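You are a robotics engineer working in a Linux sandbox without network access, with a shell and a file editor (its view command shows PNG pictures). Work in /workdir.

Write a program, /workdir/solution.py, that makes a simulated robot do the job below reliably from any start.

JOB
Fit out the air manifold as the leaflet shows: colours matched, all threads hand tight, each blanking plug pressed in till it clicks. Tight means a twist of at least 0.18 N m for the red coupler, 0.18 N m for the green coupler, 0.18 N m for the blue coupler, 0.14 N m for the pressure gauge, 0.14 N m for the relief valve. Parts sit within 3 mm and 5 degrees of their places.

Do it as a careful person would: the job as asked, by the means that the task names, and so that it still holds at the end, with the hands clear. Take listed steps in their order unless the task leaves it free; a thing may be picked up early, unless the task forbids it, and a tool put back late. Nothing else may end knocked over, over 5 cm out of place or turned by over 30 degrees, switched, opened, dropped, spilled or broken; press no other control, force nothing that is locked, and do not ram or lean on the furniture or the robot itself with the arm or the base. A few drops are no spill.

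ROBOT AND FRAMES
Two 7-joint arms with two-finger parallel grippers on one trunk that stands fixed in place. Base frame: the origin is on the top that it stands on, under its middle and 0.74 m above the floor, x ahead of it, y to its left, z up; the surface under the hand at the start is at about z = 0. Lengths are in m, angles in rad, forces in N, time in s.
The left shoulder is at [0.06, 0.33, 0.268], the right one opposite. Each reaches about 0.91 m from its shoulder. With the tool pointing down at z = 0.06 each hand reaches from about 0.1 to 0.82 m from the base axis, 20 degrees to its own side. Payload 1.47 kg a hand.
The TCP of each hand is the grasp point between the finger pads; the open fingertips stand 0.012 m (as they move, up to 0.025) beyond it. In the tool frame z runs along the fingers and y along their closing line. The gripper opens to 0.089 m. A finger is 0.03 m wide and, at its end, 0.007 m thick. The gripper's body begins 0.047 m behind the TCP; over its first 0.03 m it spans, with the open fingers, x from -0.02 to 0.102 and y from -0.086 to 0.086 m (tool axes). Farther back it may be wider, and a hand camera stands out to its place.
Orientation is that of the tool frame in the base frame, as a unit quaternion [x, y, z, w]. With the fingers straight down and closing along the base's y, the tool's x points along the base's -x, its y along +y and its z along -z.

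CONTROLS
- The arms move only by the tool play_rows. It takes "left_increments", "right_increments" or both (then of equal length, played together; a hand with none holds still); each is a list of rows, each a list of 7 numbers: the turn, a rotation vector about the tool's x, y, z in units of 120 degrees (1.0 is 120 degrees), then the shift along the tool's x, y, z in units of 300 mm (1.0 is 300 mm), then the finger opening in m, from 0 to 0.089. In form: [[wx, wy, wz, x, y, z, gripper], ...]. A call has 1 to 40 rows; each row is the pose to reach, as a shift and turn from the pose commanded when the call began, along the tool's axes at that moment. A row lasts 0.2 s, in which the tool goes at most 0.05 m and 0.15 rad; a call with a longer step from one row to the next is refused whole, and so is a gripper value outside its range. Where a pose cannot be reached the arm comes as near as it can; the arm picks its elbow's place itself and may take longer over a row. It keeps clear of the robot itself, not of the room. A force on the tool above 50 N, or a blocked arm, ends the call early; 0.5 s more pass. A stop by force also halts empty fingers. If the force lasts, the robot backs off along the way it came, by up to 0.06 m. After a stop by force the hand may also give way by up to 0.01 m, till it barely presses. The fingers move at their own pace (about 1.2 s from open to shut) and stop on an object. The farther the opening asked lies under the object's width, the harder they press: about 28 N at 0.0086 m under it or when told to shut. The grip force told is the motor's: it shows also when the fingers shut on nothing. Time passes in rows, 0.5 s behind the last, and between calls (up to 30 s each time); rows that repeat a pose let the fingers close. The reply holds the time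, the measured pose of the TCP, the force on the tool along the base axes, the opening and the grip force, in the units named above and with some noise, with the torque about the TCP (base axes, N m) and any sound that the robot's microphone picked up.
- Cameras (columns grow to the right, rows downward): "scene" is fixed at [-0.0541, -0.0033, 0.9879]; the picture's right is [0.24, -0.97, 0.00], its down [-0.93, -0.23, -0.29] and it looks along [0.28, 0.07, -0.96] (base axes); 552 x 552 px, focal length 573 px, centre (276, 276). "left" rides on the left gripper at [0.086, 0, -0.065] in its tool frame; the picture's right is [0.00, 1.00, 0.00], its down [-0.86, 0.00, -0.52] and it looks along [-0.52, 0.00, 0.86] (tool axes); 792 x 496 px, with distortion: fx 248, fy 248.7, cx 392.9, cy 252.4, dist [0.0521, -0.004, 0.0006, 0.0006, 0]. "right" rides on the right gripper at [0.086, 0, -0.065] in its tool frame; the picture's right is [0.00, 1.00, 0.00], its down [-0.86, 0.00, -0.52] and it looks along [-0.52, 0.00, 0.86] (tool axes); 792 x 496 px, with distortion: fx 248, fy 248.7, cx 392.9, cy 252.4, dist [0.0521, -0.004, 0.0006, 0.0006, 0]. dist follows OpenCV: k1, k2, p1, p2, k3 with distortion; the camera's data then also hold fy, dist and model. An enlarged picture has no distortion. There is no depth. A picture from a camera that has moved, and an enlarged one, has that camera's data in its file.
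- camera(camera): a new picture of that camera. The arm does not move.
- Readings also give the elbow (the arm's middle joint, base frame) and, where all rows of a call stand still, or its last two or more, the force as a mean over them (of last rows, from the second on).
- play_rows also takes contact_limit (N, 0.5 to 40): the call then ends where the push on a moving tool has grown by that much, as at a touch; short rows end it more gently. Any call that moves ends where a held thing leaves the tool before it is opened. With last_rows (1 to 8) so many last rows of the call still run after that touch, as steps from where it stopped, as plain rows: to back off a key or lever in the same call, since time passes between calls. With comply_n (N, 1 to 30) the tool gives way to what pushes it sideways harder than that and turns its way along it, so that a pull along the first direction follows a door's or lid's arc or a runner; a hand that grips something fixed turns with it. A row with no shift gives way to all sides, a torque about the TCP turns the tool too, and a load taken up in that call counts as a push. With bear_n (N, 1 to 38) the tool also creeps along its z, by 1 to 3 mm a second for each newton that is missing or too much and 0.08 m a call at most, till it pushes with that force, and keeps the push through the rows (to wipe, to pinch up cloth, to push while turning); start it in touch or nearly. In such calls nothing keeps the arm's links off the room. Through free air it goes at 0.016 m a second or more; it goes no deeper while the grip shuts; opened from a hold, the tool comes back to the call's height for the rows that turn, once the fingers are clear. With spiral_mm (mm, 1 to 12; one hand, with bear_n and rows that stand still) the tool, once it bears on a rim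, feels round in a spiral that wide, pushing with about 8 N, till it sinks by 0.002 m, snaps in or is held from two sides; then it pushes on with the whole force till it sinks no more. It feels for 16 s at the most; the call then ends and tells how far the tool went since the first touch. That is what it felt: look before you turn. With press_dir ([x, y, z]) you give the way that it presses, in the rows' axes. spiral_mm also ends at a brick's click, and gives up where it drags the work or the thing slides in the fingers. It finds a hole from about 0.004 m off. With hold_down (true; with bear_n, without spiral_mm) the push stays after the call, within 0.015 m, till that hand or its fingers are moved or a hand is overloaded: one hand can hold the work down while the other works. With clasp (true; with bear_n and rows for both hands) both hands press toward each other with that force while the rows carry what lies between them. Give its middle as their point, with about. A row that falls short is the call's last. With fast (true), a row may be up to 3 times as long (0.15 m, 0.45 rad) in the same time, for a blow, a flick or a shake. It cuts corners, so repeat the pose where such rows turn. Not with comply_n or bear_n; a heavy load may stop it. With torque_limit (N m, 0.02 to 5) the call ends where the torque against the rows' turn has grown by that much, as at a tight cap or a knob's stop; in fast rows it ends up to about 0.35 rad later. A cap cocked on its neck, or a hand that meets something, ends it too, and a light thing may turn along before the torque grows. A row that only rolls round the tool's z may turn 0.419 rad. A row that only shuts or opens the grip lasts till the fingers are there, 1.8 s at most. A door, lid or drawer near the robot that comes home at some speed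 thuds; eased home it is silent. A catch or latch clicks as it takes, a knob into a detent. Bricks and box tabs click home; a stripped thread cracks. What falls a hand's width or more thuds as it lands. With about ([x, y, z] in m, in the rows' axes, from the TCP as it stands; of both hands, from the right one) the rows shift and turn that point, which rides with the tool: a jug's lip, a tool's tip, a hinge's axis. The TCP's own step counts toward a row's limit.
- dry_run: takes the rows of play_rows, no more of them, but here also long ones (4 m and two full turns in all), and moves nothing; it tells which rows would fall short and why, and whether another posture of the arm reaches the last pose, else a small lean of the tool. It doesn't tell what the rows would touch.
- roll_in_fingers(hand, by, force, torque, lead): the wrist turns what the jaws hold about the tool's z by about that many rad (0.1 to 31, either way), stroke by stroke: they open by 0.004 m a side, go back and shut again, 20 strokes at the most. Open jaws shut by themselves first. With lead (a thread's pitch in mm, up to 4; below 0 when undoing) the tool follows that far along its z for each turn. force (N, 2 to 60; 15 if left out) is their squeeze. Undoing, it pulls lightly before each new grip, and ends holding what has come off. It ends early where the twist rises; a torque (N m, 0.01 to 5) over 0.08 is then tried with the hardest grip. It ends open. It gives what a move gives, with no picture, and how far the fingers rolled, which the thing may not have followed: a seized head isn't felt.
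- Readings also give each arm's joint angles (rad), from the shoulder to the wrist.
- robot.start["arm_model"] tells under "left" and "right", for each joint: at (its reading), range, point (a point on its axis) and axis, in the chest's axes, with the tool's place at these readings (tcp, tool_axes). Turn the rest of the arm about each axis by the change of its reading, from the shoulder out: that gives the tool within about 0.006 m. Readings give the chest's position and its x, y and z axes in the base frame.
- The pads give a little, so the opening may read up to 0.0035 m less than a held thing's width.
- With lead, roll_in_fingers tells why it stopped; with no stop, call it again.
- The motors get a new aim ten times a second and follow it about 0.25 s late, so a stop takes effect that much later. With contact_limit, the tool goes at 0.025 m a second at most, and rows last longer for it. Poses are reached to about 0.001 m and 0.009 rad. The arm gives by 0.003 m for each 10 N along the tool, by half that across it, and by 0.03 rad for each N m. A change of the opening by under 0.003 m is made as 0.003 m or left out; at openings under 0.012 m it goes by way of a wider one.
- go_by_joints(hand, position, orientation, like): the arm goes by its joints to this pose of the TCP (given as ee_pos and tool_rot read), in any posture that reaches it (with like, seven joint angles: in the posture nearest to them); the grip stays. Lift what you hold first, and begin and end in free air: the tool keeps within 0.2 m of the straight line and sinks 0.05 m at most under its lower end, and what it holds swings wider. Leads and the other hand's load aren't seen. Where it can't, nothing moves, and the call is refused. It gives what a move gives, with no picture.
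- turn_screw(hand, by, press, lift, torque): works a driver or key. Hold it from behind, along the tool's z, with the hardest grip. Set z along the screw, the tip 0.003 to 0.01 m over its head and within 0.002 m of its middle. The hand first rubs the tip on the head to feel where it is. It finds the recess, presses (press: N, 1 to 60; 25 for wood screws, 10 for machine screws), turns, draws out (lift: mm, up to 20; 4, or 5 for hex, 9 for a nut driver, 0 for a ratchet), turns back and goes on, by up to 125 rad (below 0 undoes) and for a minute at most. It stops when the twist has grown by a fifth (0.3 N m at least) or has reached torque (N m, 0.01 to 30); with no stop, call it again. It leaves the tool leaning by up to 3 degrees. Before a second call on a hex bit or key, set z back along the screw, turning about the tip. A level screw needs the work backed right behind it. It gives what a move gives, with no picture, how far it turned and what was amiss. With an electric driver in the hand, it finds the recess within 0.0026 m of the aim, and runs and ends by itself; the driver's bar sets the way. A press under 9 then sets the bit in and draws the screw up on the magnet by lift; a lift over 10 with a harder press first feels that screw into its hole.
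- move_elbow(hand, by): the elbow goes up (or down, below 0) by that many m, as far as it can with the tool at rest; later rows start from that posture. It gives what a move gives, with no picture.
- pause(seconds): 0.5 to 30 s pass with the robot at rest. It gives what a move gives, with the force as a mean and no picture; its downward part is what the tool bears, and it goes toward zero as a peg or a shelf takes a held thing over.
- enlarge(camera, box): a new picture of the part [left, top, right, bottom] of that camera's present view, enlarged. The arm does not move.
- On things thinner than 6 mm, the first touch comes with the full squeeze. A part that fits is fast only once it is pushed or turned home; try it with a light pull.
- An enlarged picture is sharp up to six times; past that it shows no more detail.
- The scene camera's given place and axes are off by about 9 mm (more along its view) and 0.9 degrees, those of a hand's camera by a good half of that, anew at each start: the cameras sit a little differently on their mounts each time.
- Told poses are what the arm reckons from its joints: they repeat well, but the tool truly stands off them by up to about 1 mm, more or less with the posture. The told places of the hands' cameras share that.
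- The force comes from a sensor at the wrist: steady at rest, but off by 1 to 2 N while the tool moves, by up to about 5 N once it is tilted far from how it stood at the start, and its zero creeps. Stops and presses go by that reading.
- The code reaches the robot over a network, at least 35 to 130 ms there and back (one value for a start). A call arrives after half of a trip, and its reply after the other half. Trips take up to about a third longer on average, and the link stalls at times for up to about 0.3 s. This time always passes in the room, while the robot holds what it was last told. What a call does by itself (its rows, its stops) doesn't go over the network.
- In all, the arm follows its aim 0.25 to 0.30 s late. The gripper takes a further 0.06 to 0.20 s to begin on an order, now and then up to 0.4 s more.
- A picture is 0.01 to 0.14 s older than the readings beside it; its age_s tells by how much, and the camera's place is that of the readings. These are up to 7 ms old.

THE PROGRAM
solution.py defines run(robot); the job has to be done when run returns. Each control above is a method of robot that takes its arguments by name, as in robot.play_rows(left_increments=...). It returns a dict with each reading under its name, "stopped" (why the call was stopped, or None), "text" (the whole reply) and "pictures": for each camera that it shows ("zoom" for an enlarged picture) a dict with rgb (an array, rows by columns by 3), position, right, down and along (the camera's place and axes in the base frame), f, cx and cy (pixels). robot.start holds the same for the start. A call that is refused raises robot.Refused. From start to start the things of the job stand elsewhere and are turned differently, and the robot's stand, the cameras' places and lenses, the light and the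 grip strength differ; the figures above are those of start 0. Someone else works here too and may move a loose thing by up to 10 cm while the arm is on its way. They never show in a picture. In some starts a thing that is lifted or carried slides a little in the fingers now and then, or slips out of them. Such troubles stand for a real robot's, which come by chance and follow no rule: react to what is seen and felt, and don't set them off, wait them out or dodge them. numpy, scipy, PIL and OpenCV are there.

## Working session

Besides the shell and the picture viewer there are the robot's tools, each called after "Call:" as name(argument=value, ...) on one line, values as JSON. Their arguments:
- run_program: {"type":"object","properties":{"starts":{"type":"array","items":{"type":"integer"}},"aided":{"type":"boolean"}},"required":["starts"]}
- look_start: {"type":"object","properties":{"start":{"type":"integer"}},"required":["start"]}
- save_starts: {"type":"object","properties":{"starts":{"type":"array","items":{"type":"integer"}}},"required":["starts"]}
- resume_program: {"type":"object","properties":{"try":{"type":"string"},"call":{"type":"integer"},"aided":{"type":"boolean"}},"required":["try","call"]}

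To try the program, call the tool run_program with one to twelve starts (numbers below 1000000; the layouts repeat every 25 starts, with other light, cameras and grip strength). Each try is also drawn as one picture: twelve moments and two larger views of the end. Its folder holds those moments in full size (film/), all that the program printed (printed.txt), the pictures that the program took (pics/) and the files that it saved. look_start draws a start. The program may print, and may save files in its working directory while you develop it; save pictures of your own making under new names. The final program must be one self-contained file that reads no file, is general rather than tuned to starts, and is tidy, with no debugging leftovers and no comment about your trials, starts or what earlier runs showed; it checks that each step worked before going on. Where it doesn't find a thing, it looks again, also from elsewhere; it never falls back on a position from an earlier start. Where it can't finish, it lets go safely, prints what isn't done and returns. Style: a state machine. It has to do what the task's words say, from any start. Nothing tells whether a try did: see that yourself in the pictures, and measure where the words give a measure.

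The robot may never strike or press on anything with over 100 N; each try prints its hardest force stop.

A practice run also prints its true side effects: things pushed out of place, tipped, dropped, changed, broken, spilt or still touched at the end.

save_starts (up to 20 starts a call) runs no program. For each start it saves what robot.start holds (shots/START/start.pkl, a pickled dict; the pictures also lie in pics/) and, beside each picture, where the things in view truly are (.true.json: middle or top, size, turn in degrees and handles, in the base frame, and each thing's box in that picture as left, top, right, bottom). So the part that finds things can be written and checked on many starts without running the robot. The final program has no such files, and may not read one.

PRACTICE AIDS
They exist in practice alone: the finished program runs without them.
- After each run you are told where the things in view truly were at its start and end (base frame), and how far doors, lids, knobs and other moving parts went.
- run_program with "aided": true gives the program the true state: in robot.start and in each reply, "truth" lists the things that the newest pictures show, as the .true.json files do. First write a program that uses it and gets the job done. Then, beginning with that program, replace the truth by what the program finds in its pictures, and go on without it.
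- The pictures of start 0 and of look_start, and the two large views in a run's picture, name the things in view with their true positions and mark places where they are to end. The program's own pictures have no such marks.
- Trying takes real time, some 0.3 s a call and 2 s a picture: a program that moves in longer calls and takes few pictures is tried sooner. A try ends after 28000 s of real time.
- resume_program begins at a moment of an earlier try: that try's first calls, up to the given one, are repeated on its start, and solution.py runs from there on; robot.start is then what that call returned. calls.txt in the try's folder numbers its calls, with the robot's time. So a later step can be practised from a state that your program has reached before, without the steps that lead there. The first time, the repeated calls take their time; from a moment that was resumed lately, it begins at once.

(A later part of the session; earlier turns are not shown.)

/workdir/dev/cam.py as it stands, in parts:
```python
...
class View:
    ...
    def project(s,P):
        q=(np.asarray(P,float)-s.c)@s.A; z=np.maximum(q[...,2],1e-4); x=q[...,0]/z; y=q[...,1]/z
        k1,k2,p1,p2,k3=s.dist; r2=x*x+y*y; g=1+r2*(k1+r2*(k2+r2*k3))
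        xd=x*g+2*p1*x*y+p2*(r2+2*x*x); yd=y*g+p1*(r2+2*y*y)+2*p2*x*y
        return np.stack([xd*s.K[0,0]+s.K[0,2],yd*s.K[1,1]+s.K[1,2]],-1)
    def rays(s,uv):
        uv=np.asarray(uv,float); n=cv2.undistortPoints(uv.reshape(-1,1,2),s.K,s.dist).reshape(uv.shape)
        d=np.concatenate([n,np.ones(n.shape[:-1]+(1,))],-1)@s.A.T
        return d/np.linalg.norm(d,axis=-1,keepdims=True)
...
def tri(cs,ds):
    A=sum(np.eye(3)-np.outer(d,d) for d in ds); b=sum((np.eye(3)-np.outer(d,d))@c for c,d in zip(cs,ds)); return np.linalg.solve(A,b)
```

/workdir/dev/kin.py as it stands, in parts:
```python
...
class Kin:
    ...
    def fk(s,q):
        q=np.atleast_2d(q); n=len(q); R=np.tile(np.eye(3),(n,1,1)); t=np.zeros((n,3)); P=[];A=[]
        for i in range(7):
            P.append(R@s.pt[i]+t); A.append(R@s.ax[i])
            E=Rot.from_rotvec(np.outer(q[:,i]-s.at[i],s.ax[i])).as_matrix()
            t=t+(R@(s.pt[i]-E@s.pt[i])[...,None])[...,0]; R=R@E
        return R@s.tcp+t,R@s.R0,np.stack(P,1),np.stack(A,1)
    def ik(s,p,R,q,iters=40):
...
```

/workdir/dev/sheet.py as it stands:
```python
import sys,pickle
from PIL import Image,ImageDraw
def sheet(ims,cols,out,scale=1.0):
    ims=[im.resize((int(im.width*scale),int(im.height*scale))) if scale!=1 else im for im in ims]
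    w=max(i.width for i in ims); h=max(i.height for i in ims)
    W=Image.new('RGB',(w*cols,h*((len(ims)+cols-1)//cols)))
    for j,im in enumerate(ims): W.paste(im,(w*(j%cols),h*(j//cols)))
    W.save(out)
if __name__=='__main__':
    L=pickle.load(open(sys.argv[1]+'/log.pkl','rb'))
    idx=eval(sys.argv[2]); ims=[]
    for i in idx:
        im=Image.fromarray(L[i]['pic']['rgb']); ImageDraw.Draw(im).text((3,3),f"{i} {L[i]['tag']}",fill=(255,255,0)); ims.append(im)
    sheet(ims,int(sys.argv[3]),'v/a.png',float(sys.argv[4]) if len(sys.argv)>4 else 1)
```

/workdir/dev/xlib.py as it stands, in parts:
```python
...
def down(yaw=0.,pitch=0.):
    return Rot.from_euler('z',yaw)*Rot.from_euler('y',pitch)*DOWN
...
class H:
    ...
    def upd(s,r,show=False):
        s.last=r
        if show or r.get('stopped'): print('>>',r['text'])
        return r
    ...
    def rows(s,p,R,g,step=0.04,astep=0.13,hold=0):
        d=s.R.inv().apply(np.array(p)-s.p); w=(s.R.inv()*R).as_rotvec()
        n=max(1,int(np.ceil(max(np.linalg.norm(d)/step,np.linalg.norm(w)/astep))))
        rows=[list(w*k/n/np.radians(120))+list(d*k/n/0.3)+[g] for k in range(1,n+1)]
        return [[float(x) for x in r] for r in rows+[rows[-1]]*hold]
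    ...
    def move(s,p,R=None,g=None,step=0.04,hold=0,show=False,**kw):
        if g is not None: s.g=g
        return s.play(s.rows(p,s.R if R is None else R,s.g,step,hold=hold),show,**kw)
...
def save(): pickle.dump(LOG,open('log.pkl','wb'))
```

```bash
cd /workdir; grep -E "^(got|refused|0\.[0-9]+ 0)" runs/009_start1/printed.txt | cut -c1-260 | head -20
```

```text
got [-0.15 -0.04  0.46  1.94 -0.01  1.41 -1.15] [0.4631, 0.2079, 0.2662] 2.5 stops so far: 1, the hardest at 50 N | stopped (left hand): the force on the tool passed its limit at 50 N (the readings are from after the stop); the commanded pose is now the measur
got [-0.14 -0.1   0.47  2.02 -0.1   1.34 -1.11] [0.4639, 0.2149, 0.2657] 3.6 stops so far: 2, the hardest at 68 N | stopped (left hand): the force on the tool passed its limit at 68 N (the readings are from after the stop); the commanded pose is now the measur
got [-0.14 -0.14  0.51  2.1  -0.23  1.23 -0.95] [0.4719, 0.2245, 0.2573] 5.0 stops so far: 3, the hardest at 68 N | stopped (left hand): the force on the tool passed its limit at 63 N (the readings are from after the stop); the commanded pose is now the measur
got [-0.13 -0.18  0.53  2.18 -0.36  1.15 -0.82] [0.477, 0.2324, 0.2558] 6.3 stops so far: 4, the hardest at 68 N | stopped (left hand): the force on the tool passed its limit at 65 N (the readings are from after the stop); the commanded pose is now the measure
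got [-0.13 -0.22  0.57  2.23 -0.5   1.08 -0.64] [0.4845, 0.2345, 0.2603] 7.7 stops so far: 5, the hardest at 70 N | stopped (left hand): the force on the tool passed its limit at 70 N (the readings are from after the stop); the commanded pose is now the measur
got [-0.23 -0.27  0.67  2.31 -0.64  0.93 -0.53] [0.5015, 0.2314, 0.2628] 9.1 stops so far: 6, the hardest at 70 N | stopped (left hand): the force on the tool passed its limit at 58 N (the readings are from after the stop); the commanded pose is now the measur
0.15 0.12 [-0.57 -1.57  0.11  3.16 -0.09  1.55  0.44] [0.1491, 0.4296, 0.1513] OUT: row 22 (row 22: the arm would meet the robot's body; short by 0.01 m and 0.052 rad) | turn: [0.0, -0.873] | stops so far: 6, the hardest at 70 N
0.15 0.025 [-0.57 -1.57  0.12  3.16 -0.09  1.55  0.44] [0.1495, 0.4295, 0.1516] OUT: row 1 (row 1: the arm would meet the robot's body; short by 0.018 m and 0.07 rad) | turn: [0.0, -0.873] | stops so far: 6, the hardest at 70 N
0.135 0.025 [-0.57 -1.57  0.12  3.16 -0.09  1.55  0.44] [0.1495, 0.4295, 0.1516] OUT: row 1 (row 1: the arm would meet the robot's body; short by 0.02 m and 0.07 rad) | turn: [0.0, -0.873] | stops so far: 6, the hardest at 70 N
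0.125 0.025 [-0.57 -1.57  0.12  3.16 -0.09  1.55  0.44] [0.1495, 0.4295, 0.1516] OUT: row 1 (row 1: the arm would meet the robot's body; short by 0.02 m and 0.07 rad) | turn: [0.0, -0.873] | stops so far: 6, the hardest at 70 N
0.115 0.025 [-0.57 -1.57  0.12  3.16 -0.09  1.55  0.44] [0.1495, 0.4295, 0.1516] OUT: row 1 (row 1: the arm would meet the robot's body; short by 0.019 m and 0.07 rad) | turn: [0.0, -0.873] | stops so far: 6, the hardest at 70 N
0.14 0.09 [-0.57 -1.57  0.12  3.16 -0.09  1.55  0.44] [0.1495, 0.4295, 0.1516] OUT: row 1 (row 1: the arm would meet the robot's body; short by 0.019 m and 0.105 rad) | turn: [0.0, -0.873] | stops so far: 6, the hardest at 70 N
0.14 0.15 [-0.58 -1.59  0.1   3.16 -0.09  1.56  0.44] [0.1477, 0.4298, 0.1514] OUT: row 1 (row 1: the arm would meet the robot's body; short by 0.018 m and 0.105 rad) | turn: [0.0, -0.873] | stops so far: 6, the hardest at 70 N
0.14 0.2 [-0.58 -1.59  0.1   3.16 -0.09  1.56  0.44] [0.1477, 0.4298, 0.1516] OUT: row 1 (row 1: the arm would meet the robot's body; short by 0.018 m and 0.105 rad) | turn: [0.0, -0.873] | stops so far: 6, the hardest at 70 N
0.2 0.2 [-1.16 -1.1  -0.33  2.86 -0.3   1.36  0.32] [0.0602, 0.5305, 0.1999] turn: [4.363, -3.491] | stops so far: 6, the hardest at 70 N
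0.25 0.15 [-1.13 -0.79 -0.45  2.87 -0.37  1.04  0.31] [0.0606, 0.5796, 0.1504] turn: [4.189, -4.014] | stops so far: 6, the hardest at 70 N
0.35 0.15 [-1.13 -0.73 -0.49  2.87 -0.39  0.89  0.31] [0.0589, 0.6073, 0.1453] turn: [4.014, -4.014] | stops so far: 7, the hardest at 70 N | stopped in row 4 (left hand): the force on the tool passed its limit at 52 N (the readings are from after the stop); t
0.45 0.15 [-1.14 -0.72 -0.52  2.88 -0.41  0.81  0.31] [0.0579, 0.6173, 0.1434] turn: [4.014, -3.84] | stops so far: 8, the hardest at 70 N | stopped in row 3 (left hand): the force on the tool passed its limit at 50 N (the readings are from after the stop); th
0.45 0.2 [-1.15 -0.72 -0.53  2.9  -0.42  0.75  0.32] [0.0569, 0.6268, 0.1451] turn: [4.014, -3.84] | stops so far: 9, the hardest at 70 N | stopped in row 3 (left hand): the force on the tool passed its limit at 51 N (the readings are from after the stop); the
0.3 0.25 [-1.07 -0.67 -0.47  2.57 -0.24  1.28  0.3 ] [0.055, 0.6076, 0.219] turn: [4.363, -3.84] | stops so far: 9, the hardest at 70 N
```

View /workdir/runs/009_start1/film.png

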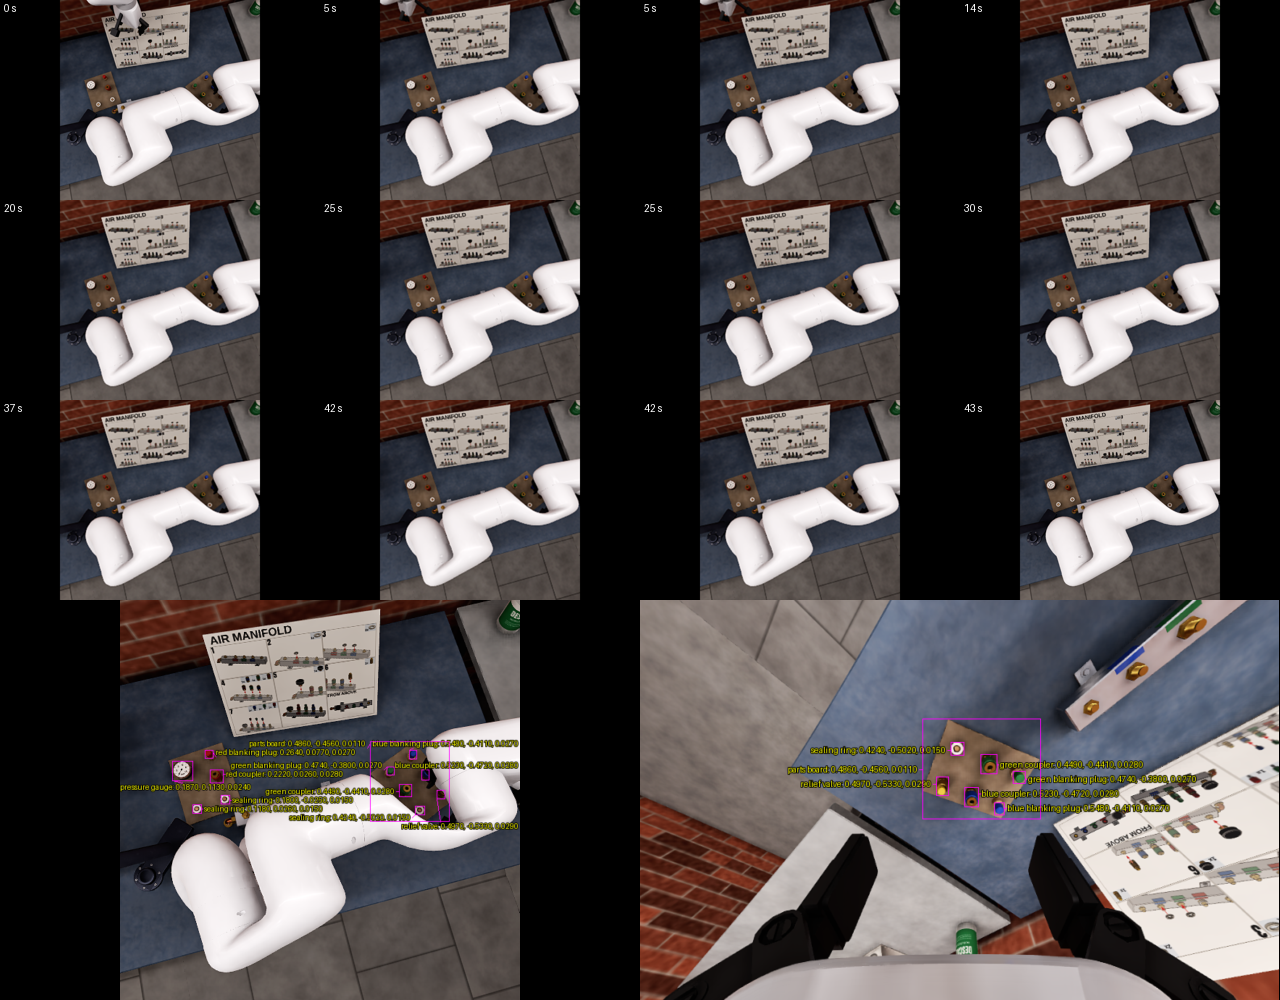

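```bash
cd /workdir; cat > dev/e5.py <<'E'
np.set_printoptions(precision=2,suppress=True,linewidth=200)
def short(r): return ' | '.join(l for l in r['text'].split('\n') if not l.startswith(('left_','right_','chest','clock'))).replace("left joints allow a turn about the tool's z of",'turn').replace('left hand out of reach, approached as far as the arm can','OUT').replace('(1 is at the shoulder)','')
def run(robot):
    L=H(robot,'left'); k=Kin(robot.start,'left'); rng=np.random.default_rng(0); Rr=H(robot,'right')
    Rr.move([0.3,-0.45,0.35],down())
    B=np.array([.06,.33,0]); U=lambda a: np.array([np.cos(a),np.sin(a),0])
    def goq(q):
        t,R,_,_=k.fk(np.array(q,float))
        try:
            r=L.upd(robot.go_by_joints(hand='left',position=list(t[0]),orientation=list(Rot.from_matrix(R[0]).as_quat()),like=list(q)))
        except robot.Refused as ex:
            print('refused',np.array(q),ex); return False
        print('got',np.array(r['left_joint angles']),r['left_ee_pos'],r['clock'],short(r))
        if r['stopped']: raise SystemExit
        return True
    goq([0.9,-0.8,0,2.6,0,1.34,0])
    goq([0.9,-0.8,0,2.7,0,0.5,0])
    goq([0.9,-0.8,0,2.7,-0.7,0,0.7])
    goq([0.9,-0.8,0,2.7,-2.0,0,2.0])
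    goq([0.9,-0.7,0,2.7,-2.8,-0.4,2.4])
    ang=-0.9
    q,e=k.ik(B+U(ang)*0.2+[0,0,.16],down(ang+np.pi).as_matrix(),[-2.24+1.31+0.9,-0.58,0.63,2.81,-2.71,-0.86,2.47])
    if not goq(list(q[0])): return
    for r_,z in ((0.14,0.15),(0.14,0.2),(0.2,0.2),(0.25,0.15),(0.35,0.15),(0.45,0.15),(0.45,0.2),(0.3,0.25),(0.3,0.3),(0.17,0.14)):
        r=L.move(B+U(ang)*r_+[0,0,z],down(ang+np.pi),0.035,step=0.02); print(r_,z,np.array(r['left_joint angles']),r['left_ee_pos'],short(r))
    q=np.array(r['left_joint angles']); q[0]-=2.2
    if not goq(list(q)): return
    ang=1.3
    for r_,z in ((0.15,0.12),(0.15,0.025),(0.135,0.025),(0.125,0.025),(0.115,0.025),(0.14,0.09)):
        r=L.move(B+U(ang)*r_+[0,0,z],down(ang+np.pi),0.035,step=0.02); print(r_,z,np.array(r['left_joint angles']),r['left_ee_pos'],short(r))
    for yaw in (0.5,1.0,0,-0.5,-1.0,-1.5):
        r=L.move(B+U(ang)*0.14+[0,0,0.09],down(ang+np.pi+yaw),0.035,step=0.02); print(yaw,np.array(r['left_joint angles']),r['left_ee_pos'],short(r))
E
cat dev/xlib.py dev/kin.py dev/e5.py > solution.py
```

```text
(no output)
```

Call:
run_program(starts=[0], aided=true)

```text
start 0: the program ran to its end; ended at 32 s after 18 calls; force stops 0; side effects: none; picture: runs/010_start0/film.png
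truly, at the start (base frame, m): sealing ring middle [0.263, 0.385, 0.015], turned -114.0 degrees; sealing ring middle [0.231, 0.312, 0.015], turned -114.0 degrees; sealing ring middle [0.212, -0.199, 0.015], turned -55.0 degrees; red coupler middle [0.291, 0.285, 0.028], turned -114.0 degrees; red blanking plug middle [0.352, 0.259, 0.027], turned -114.0 degrees; green coupler middle [0.266, -0.162, 0.028], turned -55.0 degrees; green blanking plug middle [0.321, -0.124, 0.027], turned -55.0 degrees; blue coupler middle [0.312, -0.227, 0.028], turned -55.0 degrees; blue blanking plug middle [0.366, -0.19, 0.027], turned -55.0 degrees; pressure gauge middle [0.366, 0.342, 0.024], turned -114.0 degrees; relief valve middle [0.258, -0.265, 0.029], turned -55.0 degrees; leaflet middle [0.562, 0.105, 0.133], turned -86.0 degrees; parts board middle [0.289, -0.195, 0.011], turned -55.0 degrees; parts board middle [0.307, 0.322, 0.011], turned -114.0 degrees
truly, at the end (base frame, m): sealing ring middle [0.263, 0.385, 0.015], turned -114.0 degrees; sealing ring middle [0.231, 0.312, 0.015], turned -114.0 degrees; sealing ring middle [0.212, -0.199, 0.015], turned -55.0 degrees; red coupler middle [0.291, 0.285, 0.028], turned -114.0 degrees; red blanking plug middle [0.352, 0.259, 0.027], turned -114.0 degrees; green coupler middle [0.266, -0.162, 0.028], turned -55.0 degrees; green blanking plug middle [0.321, -0.124, 0.027], turned -55.0 degrees; blue coupler middle [0.312, -0.227, 0.028], turned -55.0 degrees; blue blanking plug middle [0.366, -0.19, 0.027], turned -55.0 degrees; pressure gauge middle [0.366, 0.342, 0.024], turned -114.0 degrees; relief valve middle [0.258, -0.265, 0.029], turned -55.0 degrees; parts board middle [0.307, 0.322, 0.011], turned -114.0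 degrees; leaflet middle [0.562, 0.105, 0.133], turned -86.0 degrees; parts board middle [0.289, -0.195, 0.011], turned -55.0 degrees
got [ 0.88 -0.8   0.02  2.6   0.01  1.34 -0.02] [0.2178, 0.1313, 0.2609] 5.5 
got [ 0.87 -0.8   0.02  2.7   0.04  0.5  -0.03] [0.3076, 0.0178, 0.3421] 7.3 
got [ 0.89 -0.81  0.02  2.71 -0.67 -0.    0.68] [0.2874, -0.035, 0.4483] 8.9 
got [ 0.95 -0.81 -0.04  2.72 -1.94  0.03  1.92] [0.2538, -0.0256, 0.363] 11.1 
got [ 0.84 -0.71  0.01  2.72 -2.69 -0.41  2.27] [0.2088, 0.0529, 0.2286] 12.8 
got [-0.16 -0.51  0.78  2.59 -2.71 -0.97  2.53] [0.1839, 0.1732, 0.1602] 14.7 
0.14 0.15 [ 0.15 -0.61  0.47  2.76 -2.81 -0.95  2.6 ] [0.1519, 0.2146, 0.1512] OUT: row 4 (row 4: the arm would meet the robot's body; short by 0.008 m and 0.0 rad) | turn: [2.269, 0.0]
0.14 0.2 [ 0.3  -0.66  0.35  2.67 -2.91 -1.12  2.71] [0.1475, 0.2194, 0.1999] turn: [2.094, -0.175]
0.2 0.2 [ 0.02 -0.5   0.62  2.51 -2.82 -1.07  2.66] [0.184, 0.1732, 0.1995] turn: [5.934, -1.047]
0.25 0.15 [-0.43 -0.35  1.11  2.43 -2.75 -0.91  2.64] [0.216, 0.1347, 0.1507] turn: [5.934, -1.047]
0.35 0.15 [-1.17 -0.56  1.73  2.09 -2.49 -1.06  2.47] [0.2776, 0.0564, 0.1494] turn: [6.109, -1.047]
0.45 0.15 [-1.51 -0.82  1.94  1.64 -2.34 -1.25  2.51] [0.3403, -0.0226, 0.151] turn: [6.109, -0.698]
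0.45 0.2 [-1.51 -0.78  1.89  1.55 -2.39 -1.36  2.54] [0.3396, -0.0219, 0.201] turn: [6.109, -0.698]
0.3 0.25 [-0.72 -0.52  1.21  2.11 -2.63 -1.27  2.52] [0.2461, 0.0958, 0.2489] turn: [5.934, -1.047]
0.3 0.3 [-0.72 -0.52  1.16  1.97 -2.66 -1.41  2.54] [0.2468, 0.0943, 0.3001] turn: [6.109, -0.873]
0.17 0.14 [-0.13 -0.58  0.71  2.7  -2.68 -0.95  2.45] [0.1684, 0.1936, 0.1462] OUT: row 11 (row 11: the arm would meet the robot's body; short by 0.007 m and 0.0 rad) | turn: [5.934, 0.0]
refused [-2.33 -0.58  0.71  2.7  -2.68 -0.95  2.45] it found no way there; nothing moved
```

```bash
cd /workdir/dev; cat > body.py <<'E'
import numpy as np
from kin import *
# link index (0 = base), x, y, z, r in the folded pose, relative to the arm's foot (right arm)
SPH=np.array([
 [0,0,0,.01,.063],[0,0,0,.05,.05],[0,0,0,.09,.048],[0,0,0,.13,.048],
 [1,0,0,.17,.05],[1,0,0,.22,.05],[1,0,0,.267,.055],[1,0,.03,.267,.055],
 [2,0,.085,.267,.052],[2,0,.085,.32,.047],[2,0,.05,.375,.047],[2,0,0,.42,.048],
 [3,0,0,.47,.047],[3,.02,0,.52,.047],[3,.0525,-.01,.56,.05],
 [4,.0525,-.075,.56,.047],[4,.09,-.07,.51,.043],[4,.125,-.035,.46,.043],[4,.13,0,.41,.04],
 [5,.13,0,.36,.04],[5,.13,.03,.30,.035],[5,.13,.06,.26,.03],[5,.13,.06,.218,.04],
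 [6,.13,-.01,.218,.043],[6,.206,0,.218,.042],[6,.206,0,.17,.04],
 [7,.206,0,.125,.04],[7,.206,0,.085,.04],[7,.206,.025,.05,.033],[7,.206,-.025,.05,.033],
 [7,.206,.06,.03,.026],[7,.206,-.06,.03,.026],[7,.25,0,.05,.015],[7,.29,0,.037,.02]])
class Body(Kin):
    def __init__(s,start,side):
        super().__init__(start,side)
        foot=s.pt[0]*[1,1,0]; c=SPH[:,1:4]*[1,-1 if side=='left' else 1,1]+foot
        s.link=SPH[:,0].astype(int); s.r=SPH[:,4]
        R,t=s.frames(np.array([[0,0,0,np.pi,0,0,0]]))
        s.local=np.einsum('kji,kj->ki',R[0,s.link],c-t[0,s.link])
    def frames(s,q):
        n=len(q); R=[np.tile(np.eye(3),(n,1,1))]; t=[np.zeros((n,3))]
        for i in range(7):
            E=Rot.from_rotvec(np.outer(q[:,i]-s.at[i],s.ax[i])).as_matrix()
            t.append(t[-1]+(R[-1]@(s.pt[i]-E@s.pt[i])[...,None])[...,0]); R.append(R[-1]@E)
        return np.stack(R,1),np.stack(t,1)
    def spheres(s,q):
        R,t=s.frames(np.atleast_2d(q)); return np.einsum('nkij,kj->nki',R[:,s.link],s.local)+t[:,s.link]
E
cat > showbody.py <<'E'
from body import *
from cam import *
from sheet import sheet
from PIL import Image
import pickle,sys
ims=[]
for i in (2,1,14,21,24,6):
    d=pickle.load(open(f'../shots/{i}/start.pkl','rb')); v=View(d['pictures']['scene']); im=cv2.resize(v.rgb,None,fx=1.2,fy=1.2).copy()
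    for side in('left','right'):
        b=Body(d,side); c=b.spheres(d[side+'_joint angles'])[0]
        for p,r in zip(c,b.r):
            z=(p-v.c)@v.A[:,2]
            if z>0.1: cv2.circle(im,tuple((v.project(p)*1.2).astype(int)),int(1.2*r*v.K[0,0]/z),(0,160,255),1)
    ims.append(Image.fromarray(im))
sheet(ims,3,'../v/a.png')
E
python3 showbody.py
```

```text
(no output)
```

View /workdir/v/a.png

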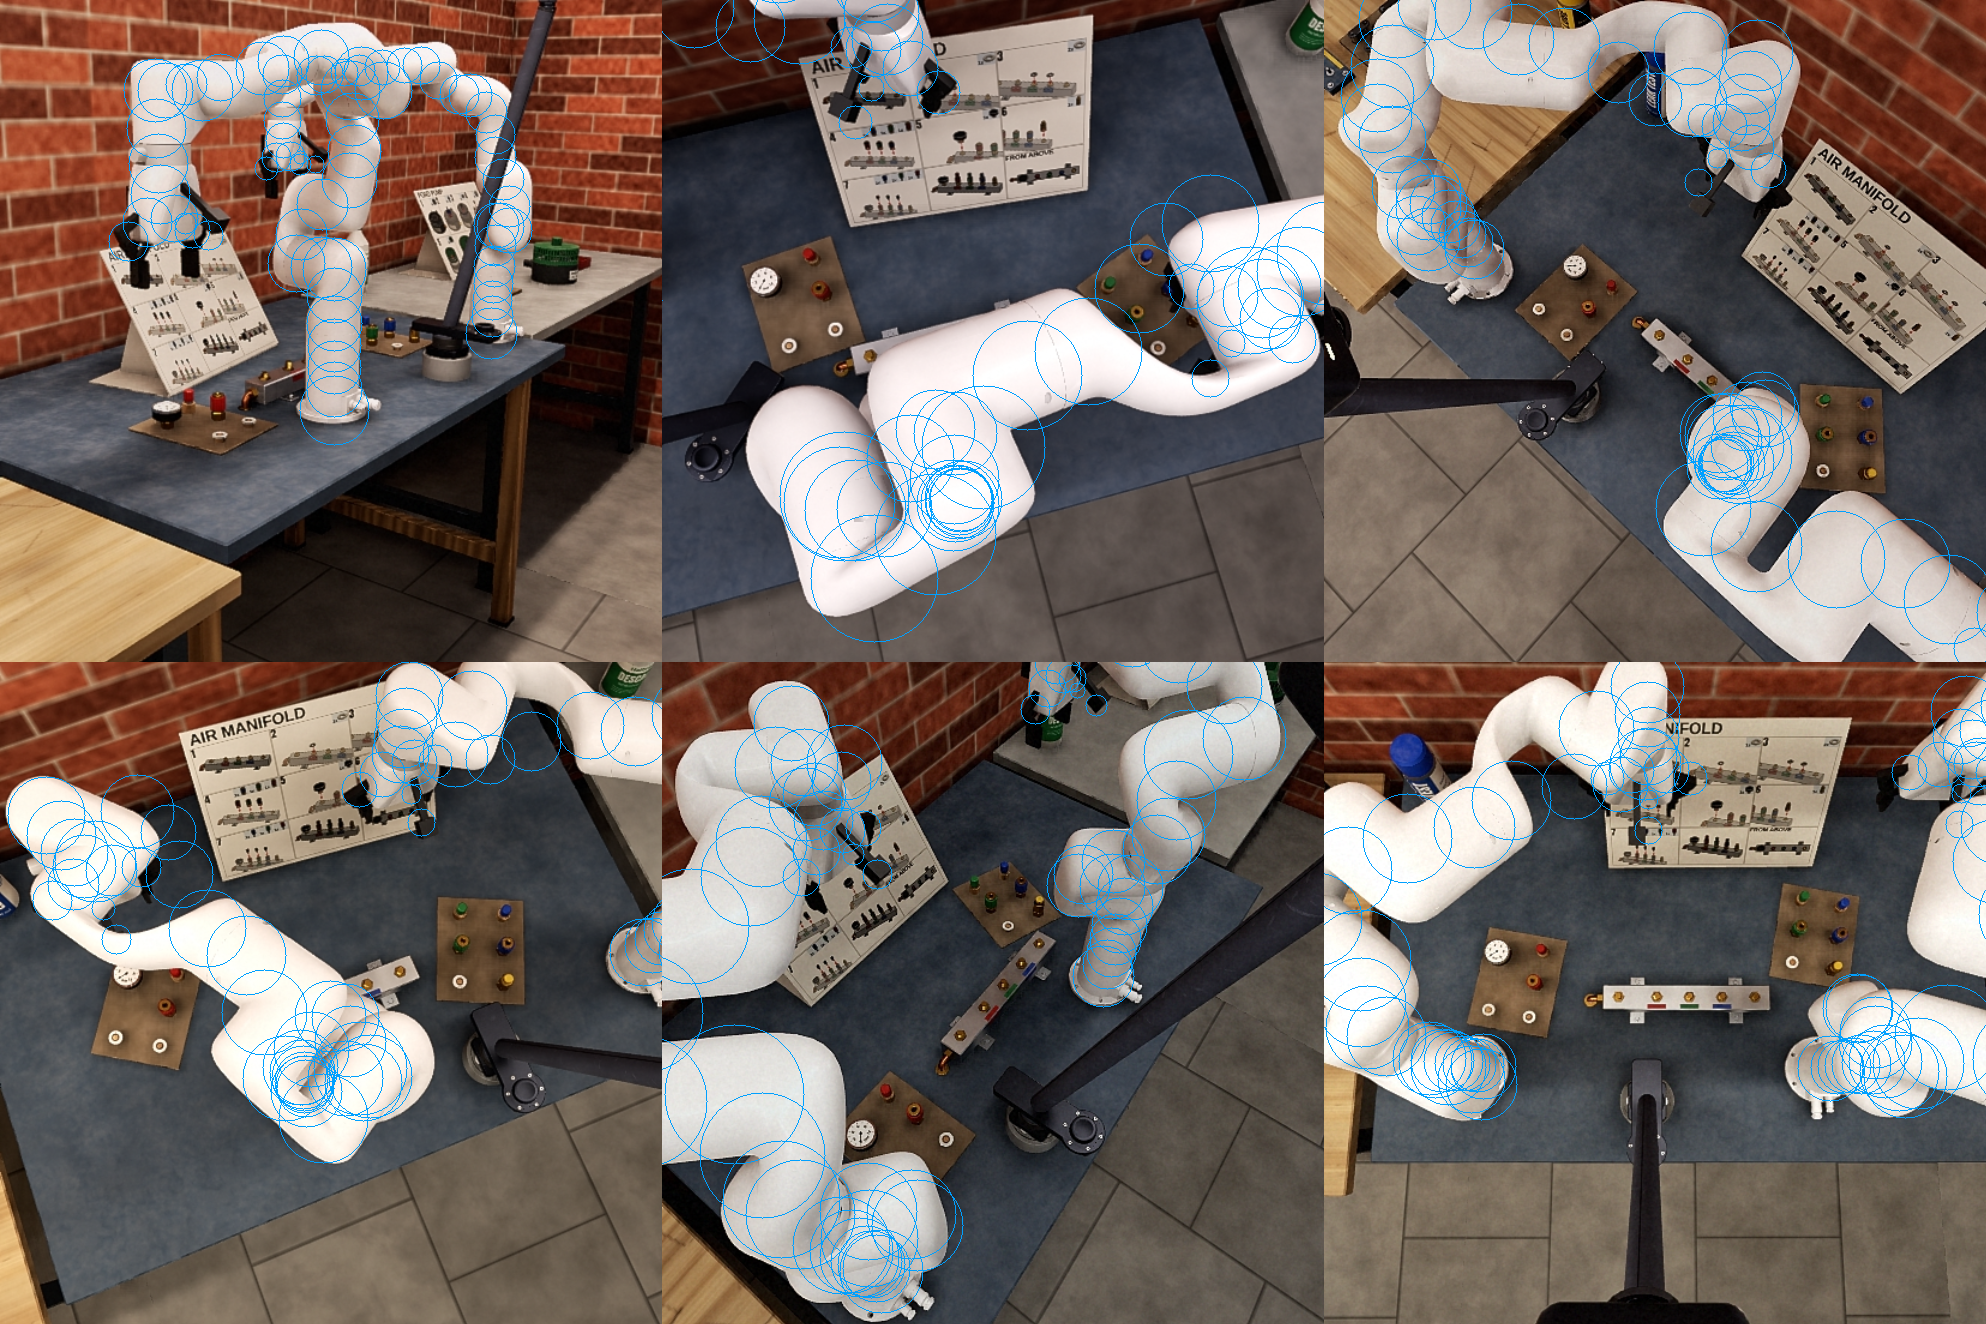

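```bash
cd /workdir/dev; python3 - <<'E'
from cam import *
import pickle
np.set_printoptions(precision=3,suppress=True)
V={i:View(pickle.load(open(f'../shots/{i}/start.pkl','rb'))['pictures']['scene']) for i in (0,2,3,5,6,8,10,14)}
def T(obs): return tri([V[i].c for i in obs],[V[i].rays(np.array(u,float)) for i,u in obs.items()])
print('bracket front',T({0:(292,365),3:(292,351),5:(285,419),6:(268,332),2:(347,268)}))
print('pole foot',T({0:(283,412),3:(292,398),5:(248,472),6:(268,372),2:(375,266)}))
for z in (0.3,0.5):
  for i,u in ((2,(412,100)),(2,(398,160)),(2,(430,20))):
    v=V[i]; d=v.rays(np.array(u,float)); print(v.c+d*(-v.c[1]/d[1]))
  break
for i,u in ((2,(372,313)),(2,(372,297)),(2,(372,285)),(2,(415,275))):
    v=V[i]; d=v.rays(np.array(u,float)); print(v.c+d*(-v.c[1]/d[1]))
E
sed -i 's/\[5,.13,.03,.30,.035\],\[5,.13,.06,.26,.03\],\[5,.13,.06,.218,.04\]/[5,.13,-.035,.315,.03],[5,.13,-.065,.27,.027],[5,.13,-.055,.218,.042]/; s/\[6,.13,-.01,.218,.043\]/[6,.13,.02,.218,.045]/' body.py
python3 -c "
from PIL import Image
a=Image.open('../shots/2/pics/000_scene.png').crop((30,0,460,400)).resize((1075,1000),Image.LANCZOS); a.save('../v/a.png')"
```

```text
bracket front [0.073 0.007 0.102]
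pole foot [-0.004  0.007  0.117]
[-0.074  0.     0.511]
[-0.046  0.     0.377]
[-0.108  0.     0.68 ]
[ 0.008  0.    -0.001]
[0.009 0.    0.04 ]
[0.01 0.   0.07]
[-0.101  0.     0.112]
```

View /workdir/v/a.png

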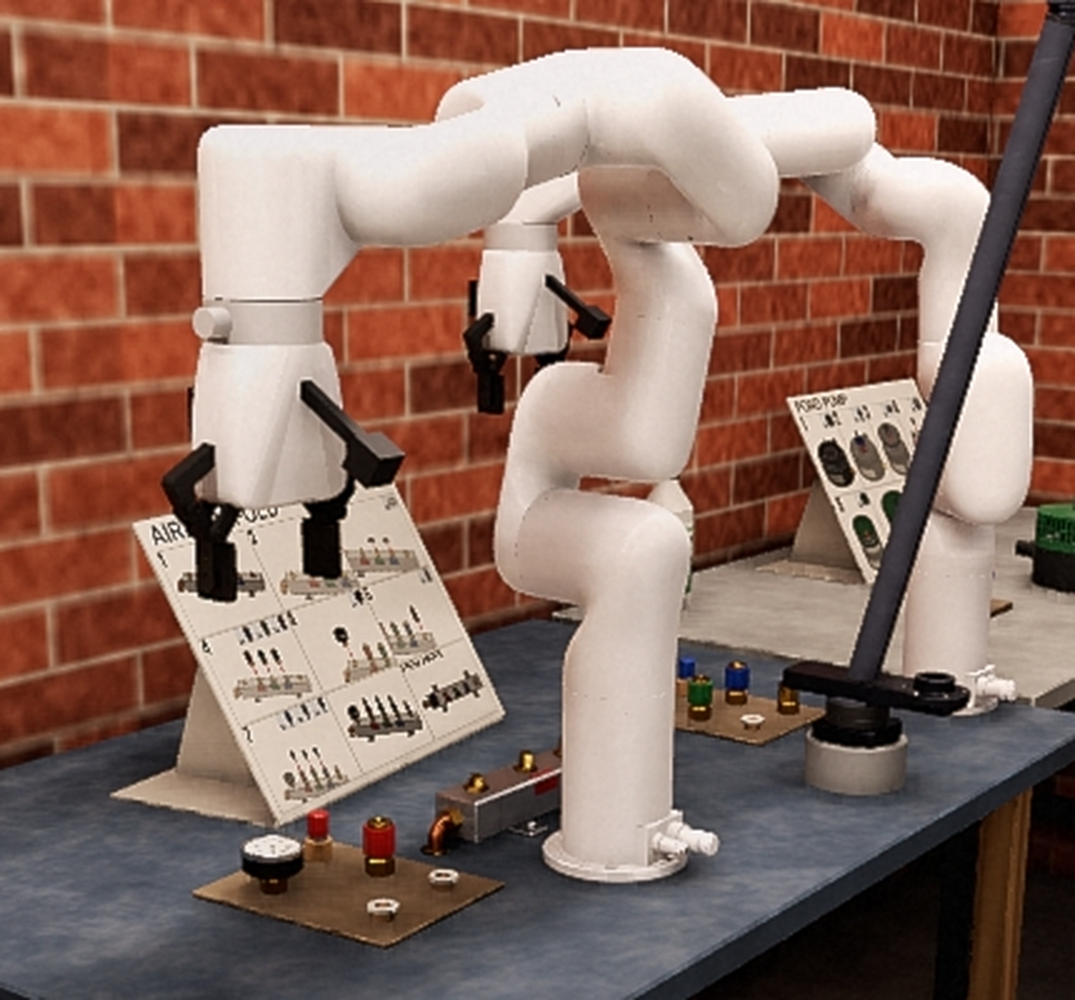

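```bash
cd /workdir; cat > dev/e3.py <<'E'
np.set_printoptions(precision=2,suppress=True,linewidth=200)
def run(robot):
    L=H(robot,'left'); k=Kin(robot.start,'left'); B=np.array([.06,.33,0])
    Rr=H(robot,'right'); Rr.move([0.3,-0.45,0.35],down())
    def goq(q):
        t,R,_,_=k.fk(np.array(q,float))
        r=L.upd(robot.go_by_joints(hand='left',position=list(t[0]),orientation=list(Rot.from_matrix(R[0]).as_quat()),like=list(q)))
    for q in ([0.9,-0.8,0,2.6,0,1.34,0],[0.9,-0.8,0,2.7,0,0.5,0],[0.9,-0.8,0,2.7,0.7,0,-0.7],[0.9,-0.8,0,2.7,2.0,0,-2.0],[0.9,-0.7,0,2.7,2.8,-0.4,-2.4]): goq(q)
    q,e=k.ik(B+[0.2,0,.16],down(np.pi).as_matrix(),[0.6,-0.5,-0.5,2.7,2.8,-0.9,-2.6]); goq(list(q[0]))
    L.move(B+[0.17,0,.12],down(np.pi),0.035); print(np.array(L.last['left_joint angles']))
    def probe(P,R):
        d=robot.dry_run(left_increments=L.rows(P,R,0.035,step=0.01,astep=0.08))['text']
        return 'OK' if 'every row' in d else ('b' if 'body' in d else 'j' if 'joint' in d else 's')+('p' if 'another posture' in d else '-')
    for z in (0.025,0.06,0.09):
        for yaw in (-0.3,0,0.3,0.6,0.9,1.2):
            print(z,yaw,*[probe(B+[r_,0,z],down(np.pi+yaw)) for r_ in (0.11,0.115,0.12,0.125,0.13,0.135,0.14,0.15)])
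    print(robot.dry_run(left_increments=L.rows(B+[0.11,0,0.025],down(np.pi),0.035,step=0.01,astep=0.08))['text'])
E
cat dev/xlib.py dev/kin.py dev/e3.py > solution.py
```

```text
(no output)
```

Call:
run_program(starts=[0], aided=true)

```text
start 0: the program ran to its end; ended at 31 s after 153 calls; force stops 0; side effects: none; picture: runs/011_start0/film.png
truly, at the start (base frame, m): sealing ring middle [0.263, 0.385, 0.015], turned -114.0 degrees; sealing ring middle [0.231, 0.312, 0.015], turned -114.0 degrees; sealing ring middle [0.212, -0.199, 0.015], turned -55.0 degrees; red coupler middle [0.291, 0.285, 0.028], turned -114.0 degrees; red blanking plug middle [0.352, 0.259, 0.027], turned -114.0 degrees; green coupler middle [0.266, -0.162, 0.028], turned -55.0 degrees; green blanking plug middle [0.321, -0.124, 0.027], turned -55.0 degrees; blue coupler middle [0.312, -0.227, 0.028], turned -55.0 degrees; blue blanking plug middle [0.366, -0.19, 0.027], turned -55.0 degrees; pressure gauge middle [0.366, 0.342, 0.024], turned -114.0 degrees; relief valve middle [0.258, -0.265, 0.029], turned -55.0 degrees; leaflet middle [0.562, 0.105, 0.133], turned -86.0 degrees; parts board middle [0.289, -0.195, 0.011], turned -55.0 degrees; parts board middle [0.307, 0.322, 0.011], turned -114.0 degrees
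truly, at the end (base frame, m): sealing ring middle [0.263, 0.385, 0.015], turned -114.0 degrees; sealing ring middle [0.231, 0.312, 0.015], turned -114.0 degrees; sealing ring middle [0.212, -0.199, 0.015], turned -55.0 degrees; red coupler middle [0.291, 0.285, 0.028], turned -114.0 degrees; red blanking plug middle [0.352, 0.259, 0.027], turned -114.0 degrees; green coupler middle [0.266, -0.162, 0.028], turned -55.0 degrees; green blanking plug middle [0.321, -0.124, 0.027], turned -55.0 degrees; blue coupler middle [0.312, -0.227, 0.028], turned -55.0 degrees; blue blanking plug middle [0.366, -0.19, 0.027], turned -55.0 degrees; pressure gauge middle [0.366, 0.342, 0.024], turned -114.0 degrees; relief valve middle [0.258, -0.265, 0.029], turned -55.0 degrees; parts board middle [0.307, 0.322, 0.011], turned -114.0 degrees; leaflet middle [0.562, 0.105, 0.133], turned -86.0 degrees; can of leak finder middle [0.605, 0.52, 0.103], turned -90.0 degrees; parts board middle [0.289, -0.195, 0.011], turned -55.0 degrees
[ 0.88 -0.46 -0.65  2.74  2.77 -0.82 -2.59]
0.025 -0.3 b- b- b- b- OK OK OK OK
0.025 0 b- b- b- b- OK OK OK OK
0.025 0.3 b- b- b- b- OK OK OK OK
0.025 0.6 b- b- b- OK OK OK OK OK
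0.025 0.9 b- b- b- b- OK OK OK OK
0.025 1.2 b- b- b- b- b- b- b- OK
0.06 -0.3 b- b- b- b- OK OK OK OK
0.06 0 b- b- b- b- OK OK OK OK
0.06 0.3 b- b- b- b- OK OK OK OK
0.06 0.6 b- b- b- OK OK OK OK OK
0.06 0.9 b- b- OK OK OK OK OK OK
0.06 1.2 b- b- b- b- b- OK OK OK
0.09 -0.3 b- b- OK OK OK OK OK OK
0.09 0 b- b- OK OK OK OK OK OK
0.09 0.3 b- b- OK OK OK OK OK OK
0.09 0.6 b- b- OK OK OK OK OK OK
0.09 0.9 b- b- OK OK OK OK OK OK
0.09 1.2 b- b- b- b- b- OK OK OK
left hand would fall short: row 9, 10, 11, 12 (row 9: the arm would meet the robot's body; short by 0.007 m and 0.0 rad; no clear posture reaches the last pose from here; it does with the tool turned by [0.0, 0.262, 0.0] rad about the base axes)
```

```bash
cd /workdir; cat > dev/e3.py <<'E'
np.set_printoptions(precision=2,suppress=True,linewidth=200)
def run(robot):
    L=H(robot,'left'); k=Kin(robot.start,'left'); B=np.array([.06,.33,0]); U=lambda a: np.array([np.cos(a),np.sin(a),0])
    Rr=H(robot,'right'); Rr.move([0.3,-0.45,0.35],down())
    def goq(q):
        t,R,_,_=k.fk(np.array(q,float))
        r=L.upd(robot.go_by_joints(hand='left',position=list(t[0]),orientation=list(Rot.from_matrix(R[0]).as_quat()),like=list(q)))
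    for q in ([0.9,-0.8,0,2.6,0,1.34,0],[0.9,-0.8,0,2.7,0,0.5,0],[0.9,-0.8,0,2.7,0.7,0,-0.7],[0.9,-0.8,0,2.7,2.0,0,-2.0],[0.9,-0.7,0,2.7,2.8,-0.4,-2.4]): goq(q)
    q,e=k.ik(B+[0.2,0,.16],down(np.pi).as_matrix(),[0.6,-0.5,-0.5,2.7,2.8,-0.9,-2.6]); q=q[0]; goq(list(q)); q[0]-=1.3; goq(list(q))
    a=1.3; rec=[]
    for z in (0.03,0.055,0.09,0.13):
      for yaw,lean in ((0,0),(0.6,0),(0.9,0),(1.2,0),(-0.6,0),(0,-0.1),(0,-0.2),(0,-0.3),(0.6,-0.1),(0.6,-0.2)):
        if z>0.06 and lean: continue
        R=down(a+np.pi+yaw,lean)
        L.move(B+U(a)*0.16+[0,0,z],R,0.035)
        r=L.move(B+U(a)*0.095+[0,0,z],R,0.035,step=0.002,hold=1)
        print(z,yaw,lean,'r=%.4f z=%.3f'%(np.linalg.norm((L.p-B)[:2]),L.p[2]),np.round(np.degrees((L.R*R.inv()).magnitude()),1),np.array(r['left_joint angles']),'body' if 'body' in r['text'] else [l for l in r['text'].split('\n') if 'reach' in l], R.apply([0,0,1])@U(a))
        rec.append((np.array(r['left_joint angles']),L.p))
        L.move(B+U(a)*0.16+[0,0,z],R,0.035)
    pickle.dump(rec,open('rec.pkl','wb'))
E
cat dev/xlib.py dev/kin.py dev/e3.py > solution.py
```

```text
(no output)
```

Call:
run_program(starts=[0], aided=true)

```text
start 0: the program ran to its end; ended at 262 s after 98 calls; force stops 0; side effects: none; picture: runs/012_start0/film.png
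truly, at the start (base frame, m): sealing ring middle [0.263, 0.385, 0.015], turned -114.0 degrees; sealing ring middle [0.231, 0.312, 0.015], turned -114.0 degrees; sealing ring middle [0.212, -0.199, 0.015], turned -55.0 degrees; red coupler middle [0.291, 0.285, 0.028], turned -114.0 degrees; red blanking plug middle [0.352, 0.259, 0.027], turned -114.0 degrees; green coupler middle [0.266, -0.162, 0.028], turned -55.0 degrees; green blanking plug middle [0.321, -0.124, 0.027], turned -55.0 degrees; blue coupler middle [0.312, -0.227, 0.028], turned -55.0 degrees; blue blanking plug middle [0.366, -0.19, 0.027], turned -55.0 degrees; pressure gauge middle [0.366, 0.342, 0.024], turned -114.0 degrees; relief valve middle [0.258, -0.265, 0.029], turned -55.0 degrees; leaflet middle [0.562, 0.105, 0.133], turned -86.0 degrees; parts board middle [0.289, -0.195, 0.011], turned -55.0 degrees; parts board middle [0.307, 0.322, 0.011], turned -114.0 degrees
truly, at the end (base frame, m): sealing ring middle [0.263, 0.385, 0.015], turned -114.0 degrees; sealing ring middle [0.231, 0.312, 0.015], turned -114.0 degrees; sealing ring middle [0.212, -0.199, 0.015], turned -55.0 degrees; red coupler middle [0.291, 0.285, 0.028], turned -114.0 degrees; red blanking plug middle [0.352, 0.259, 0.027], turned -114.0 degrees; green coupler middle [0.266, -0.162, 0.028], turned -55.0 degrees; green blanking plug middle [0.321, -0.124, 0.027], turned -55.0 degrees; blue coupler middle [0.312, -0.227, 0.028], turned -55.0 degrees; blue blanking plug middle [0.366, -0.19, 0.027], turned -55.0 degrees; pressure gauge middle [0.366, 0.342, 0.024], turned -114.0 degrees; relief valve middle [0.258, -0.265, 0.029], turned -55.0 degrees; parts board middle [0.307, 0.322, 0.011], turned -114.0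 degrees; parts board middle [0.289, -0.195, 0.011], turned -55.0 degrees
1.53] body 0.0
0.03 1.2 0 r=0.1271 z=0.030 0.1 [-0.38 -0.26 -0.7   2.96  2.72 -0.41 -1.32] body 0.0
0.03 -0.6 0 r=0.1165 z=0.029 0.3 [ 0.03 -0.52 -0.92  3.08  2.31 -0.56 -2.51] body 0.0
0.03 0 -0.1 r=0.1150 z=0.030 0.3 [ 0.09 -0.34 -1.13  2.94  2.57 -0.52 -2.32] body -0.09983341664682817
0.03 0 -0.2 r=0.1070 z=0.030 0.4 [ 0.38 -0.34 -1.45  2.88  2.6  -0.58 -2.37] body -0.19866933079506122
0.03 0 -0.3 r=0.0975 z=0.030 0.1 [ 0.57 -0.41 -1.66  2.84  2.58 -0.65 -2.37] [] -0.2955202066613396
0.03 0.6 -0.1 r=0.1158 z=0.030 0.1 [-0.05 -0.36 -1.09  2.94  2.61 -0.5  -1.86] body -0.08239607431674409
0.03 0.6 -0.2 r=0.1094 z=0.030 0.2 [ 0.12 -0.37 -1.39  2.88  2.66 -0.54 -2.04] body -0.16396887429543622
0.055 0 0 r=0.1241 z=0.055 0.4 [-0.1  -0.57 -0.81  3.01  2.45 -0.67 -2.08] body 0.0
0.055 0.6 0 r=0.1232 z=0.055 0.4 [-0.26 -0.48 -0.71  2.99  2.57 -0.6  -1.67] body 0.0
0.055 0.9 0 r=0.1121 z=0.055 0.3 [-0.06 -0.67 -0.79  3.06  2.4  -0.72 -1.08] body 0.0
0.055 1.2 0 r=0.1270 z=0.055 0.1 [-0.09 -0.56 -0.83  3.    2.45 -0.67 -0.9 ] body 0.0
0.055 -0.6 0 r=0.1181 z=0.055 0.2 [ 0.09 -0.78 -0.92  3.08  2.27 -0.82 -2.42] body 0.0
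0.055 0 -0.1 r=0.1156 z=0.055 0.2 [ 0.08 -0.59 -1.03  2.96  2.43 -0.74 -2.1 ] body -0.09983341664682817
0.055 0 -0.2 r=0.1061 z=0.055 0.2 [ 0.21 -0.55 -1.21  2.9   2.5  -0.77 -2.21] body -0.19866933079506122
0.055 0 -0.3 r=0.0968 z=0.055 0.1 [ 0.35 -0.54 -1.4   2.85  2.54 -0.81 -2.26] [] -0.2955202066613396
0.055 0.6 -0.1 r=0.1164 z=0.055 0.3 [-0.19 -0.47 -0.94  2.93  2.63 -0.64 -1.87] body -0.08239607431674409
0.055 0.6 -0.2 r=0.1090 z=0.055 0.3 [-0.07 -0.48 -1.17  2.88  2.65 -0.68 -1.98] body -0.16396887429543622
0.09 0 0 r=0.1161 z=0.090 0.3 [ 0.29 -1.22 -0.93  3.08  2.23 -1.25 -1.6 ] body 0.0
0.09 0.6 0 r=0.1163 z=0.090 0.2 [ 0.2  -1.09 -0.88  3.06  2.29 -1.14 -1.11] body 0.0
0.09 0.9 0 r=0.1116 z=0.090 0.3 [ 0.13 -1.03 -0.83  3.06  2.34 -1.09 -0.88] body 0.0
0.09 1.2 0 r=0.1263 z=0.090 0.5 [ 0.09 -0.93 -0.87  3.01  2.34 -1.02 -0.67] body 0.0
0.09 -0.6 0 r=0.1130 z=0.090 0.3 [ 0.27 -1.18 -0.9   3.09  2.26 -1.22 -2.21] body 0.0
0.13 0 0 r=0.1257 z=0.130 0.4 [ 0.14 -1.09 -0.77  2.95  2.43 -1.22 -1.84] body 0.0
0.13 0.6 0 r=0.1213 z=0.130 0.4 [-0.86 -0.6  -0.26  2.86  2.95 -0.87 -2.19] body 0.0
0.13 0.9 0 r=0.1169 z=0.130 0.4 [-0.01 -0.96 -0.68  2.95  2.53 -1.13 -1.08] body 0.0
0.13 1.2 0 r=0.1216 z=0.130 0.3 [-0.09 -0.89 -0.67  2.92  2.56 -1.07 -0.88] body 0.0
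0.13 -0.6 0 r=0.1234 z=0.130 0.4 [ 0.28 -1.22 -0.8   2.98  2.37 -1.33 -2.28] body 0.0
```

```bash
cd /workdir; head -12 $(ls -d runs/* | tail -1)/printed.txt | cut -c1-120
```

```text
0.03 0 0 r=0.1244 z=0.030 0.3 [-0.2  -0.33 -0.78  2.99  2.57 -0.45 -2.28] body 0.0
0.03 0.6 0 r=0.1228 z=0.030 0.4 [-0.33 -0.29 -0.71  2.98  2.66 -0.42 -1.82] body 0.0
0.03 0.9 0 r=0.1159 z=0.030 0.3 [-0.38 -0.3  -0.65  3.    2.68 -0.42 -1.53] body 0.0
0.03 1.2 0 r=0.1271 z=0.030 0.1 [-0.38 -0.26 -0.7   2.96  2.72 -0.41 -1.32] body 0.0
0.03 -0.6 0 r=0.1165 z=0.029 0.3 [ 0.03 -0.52 -0.92  3.08  2.31 -0.56 -2.51] body 0.0
0.03 0 -0.1 r=0.1150 z=0.030 0.3 [ 0.09 -0.34 -1.13  2.94  2.57 -0.52 -2.32] body -0.09983341664682817
0.03 0 -0.2 r=0.1070 z=0.030 0.4 [ 0.38 -0.34 -1.45  2.88  2.6  -0.58 -2.37] body -0.19866933079506122
0.03 0 -0.3 r=0.0975 z=0.030 0.1 [ 0.57 -0.41 -1.66  2.84  2.58 -0.65 -2.37] [] -0.2955202066613396
0.03 0.6 -0.1 r=0.1158 z=0.030 0.1 [-0.05 -0.36 -1.09  2.94  2.61 -0.5  -1.86] body -0.08239607431674409
0.03 0.6 -0.2 r=0.1094 z=0.030 0.2 [ 0.12 -0.37 -1.39  2.88  2.66 -0.54 -2.04] body -0.16396887429543622
0.055 0 0 r=0.1241 z=0.055 0.4 [-0.1  -0.57 -0.81  3.01  2.45 -0.67 -2.08] body 0.0
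0.055 0.6 0 r=0.1232 z=0.055 0.4 [-0.26 -0.48 -0.71  2.99  2.57 -0.6  -1.67] body 0.0
```

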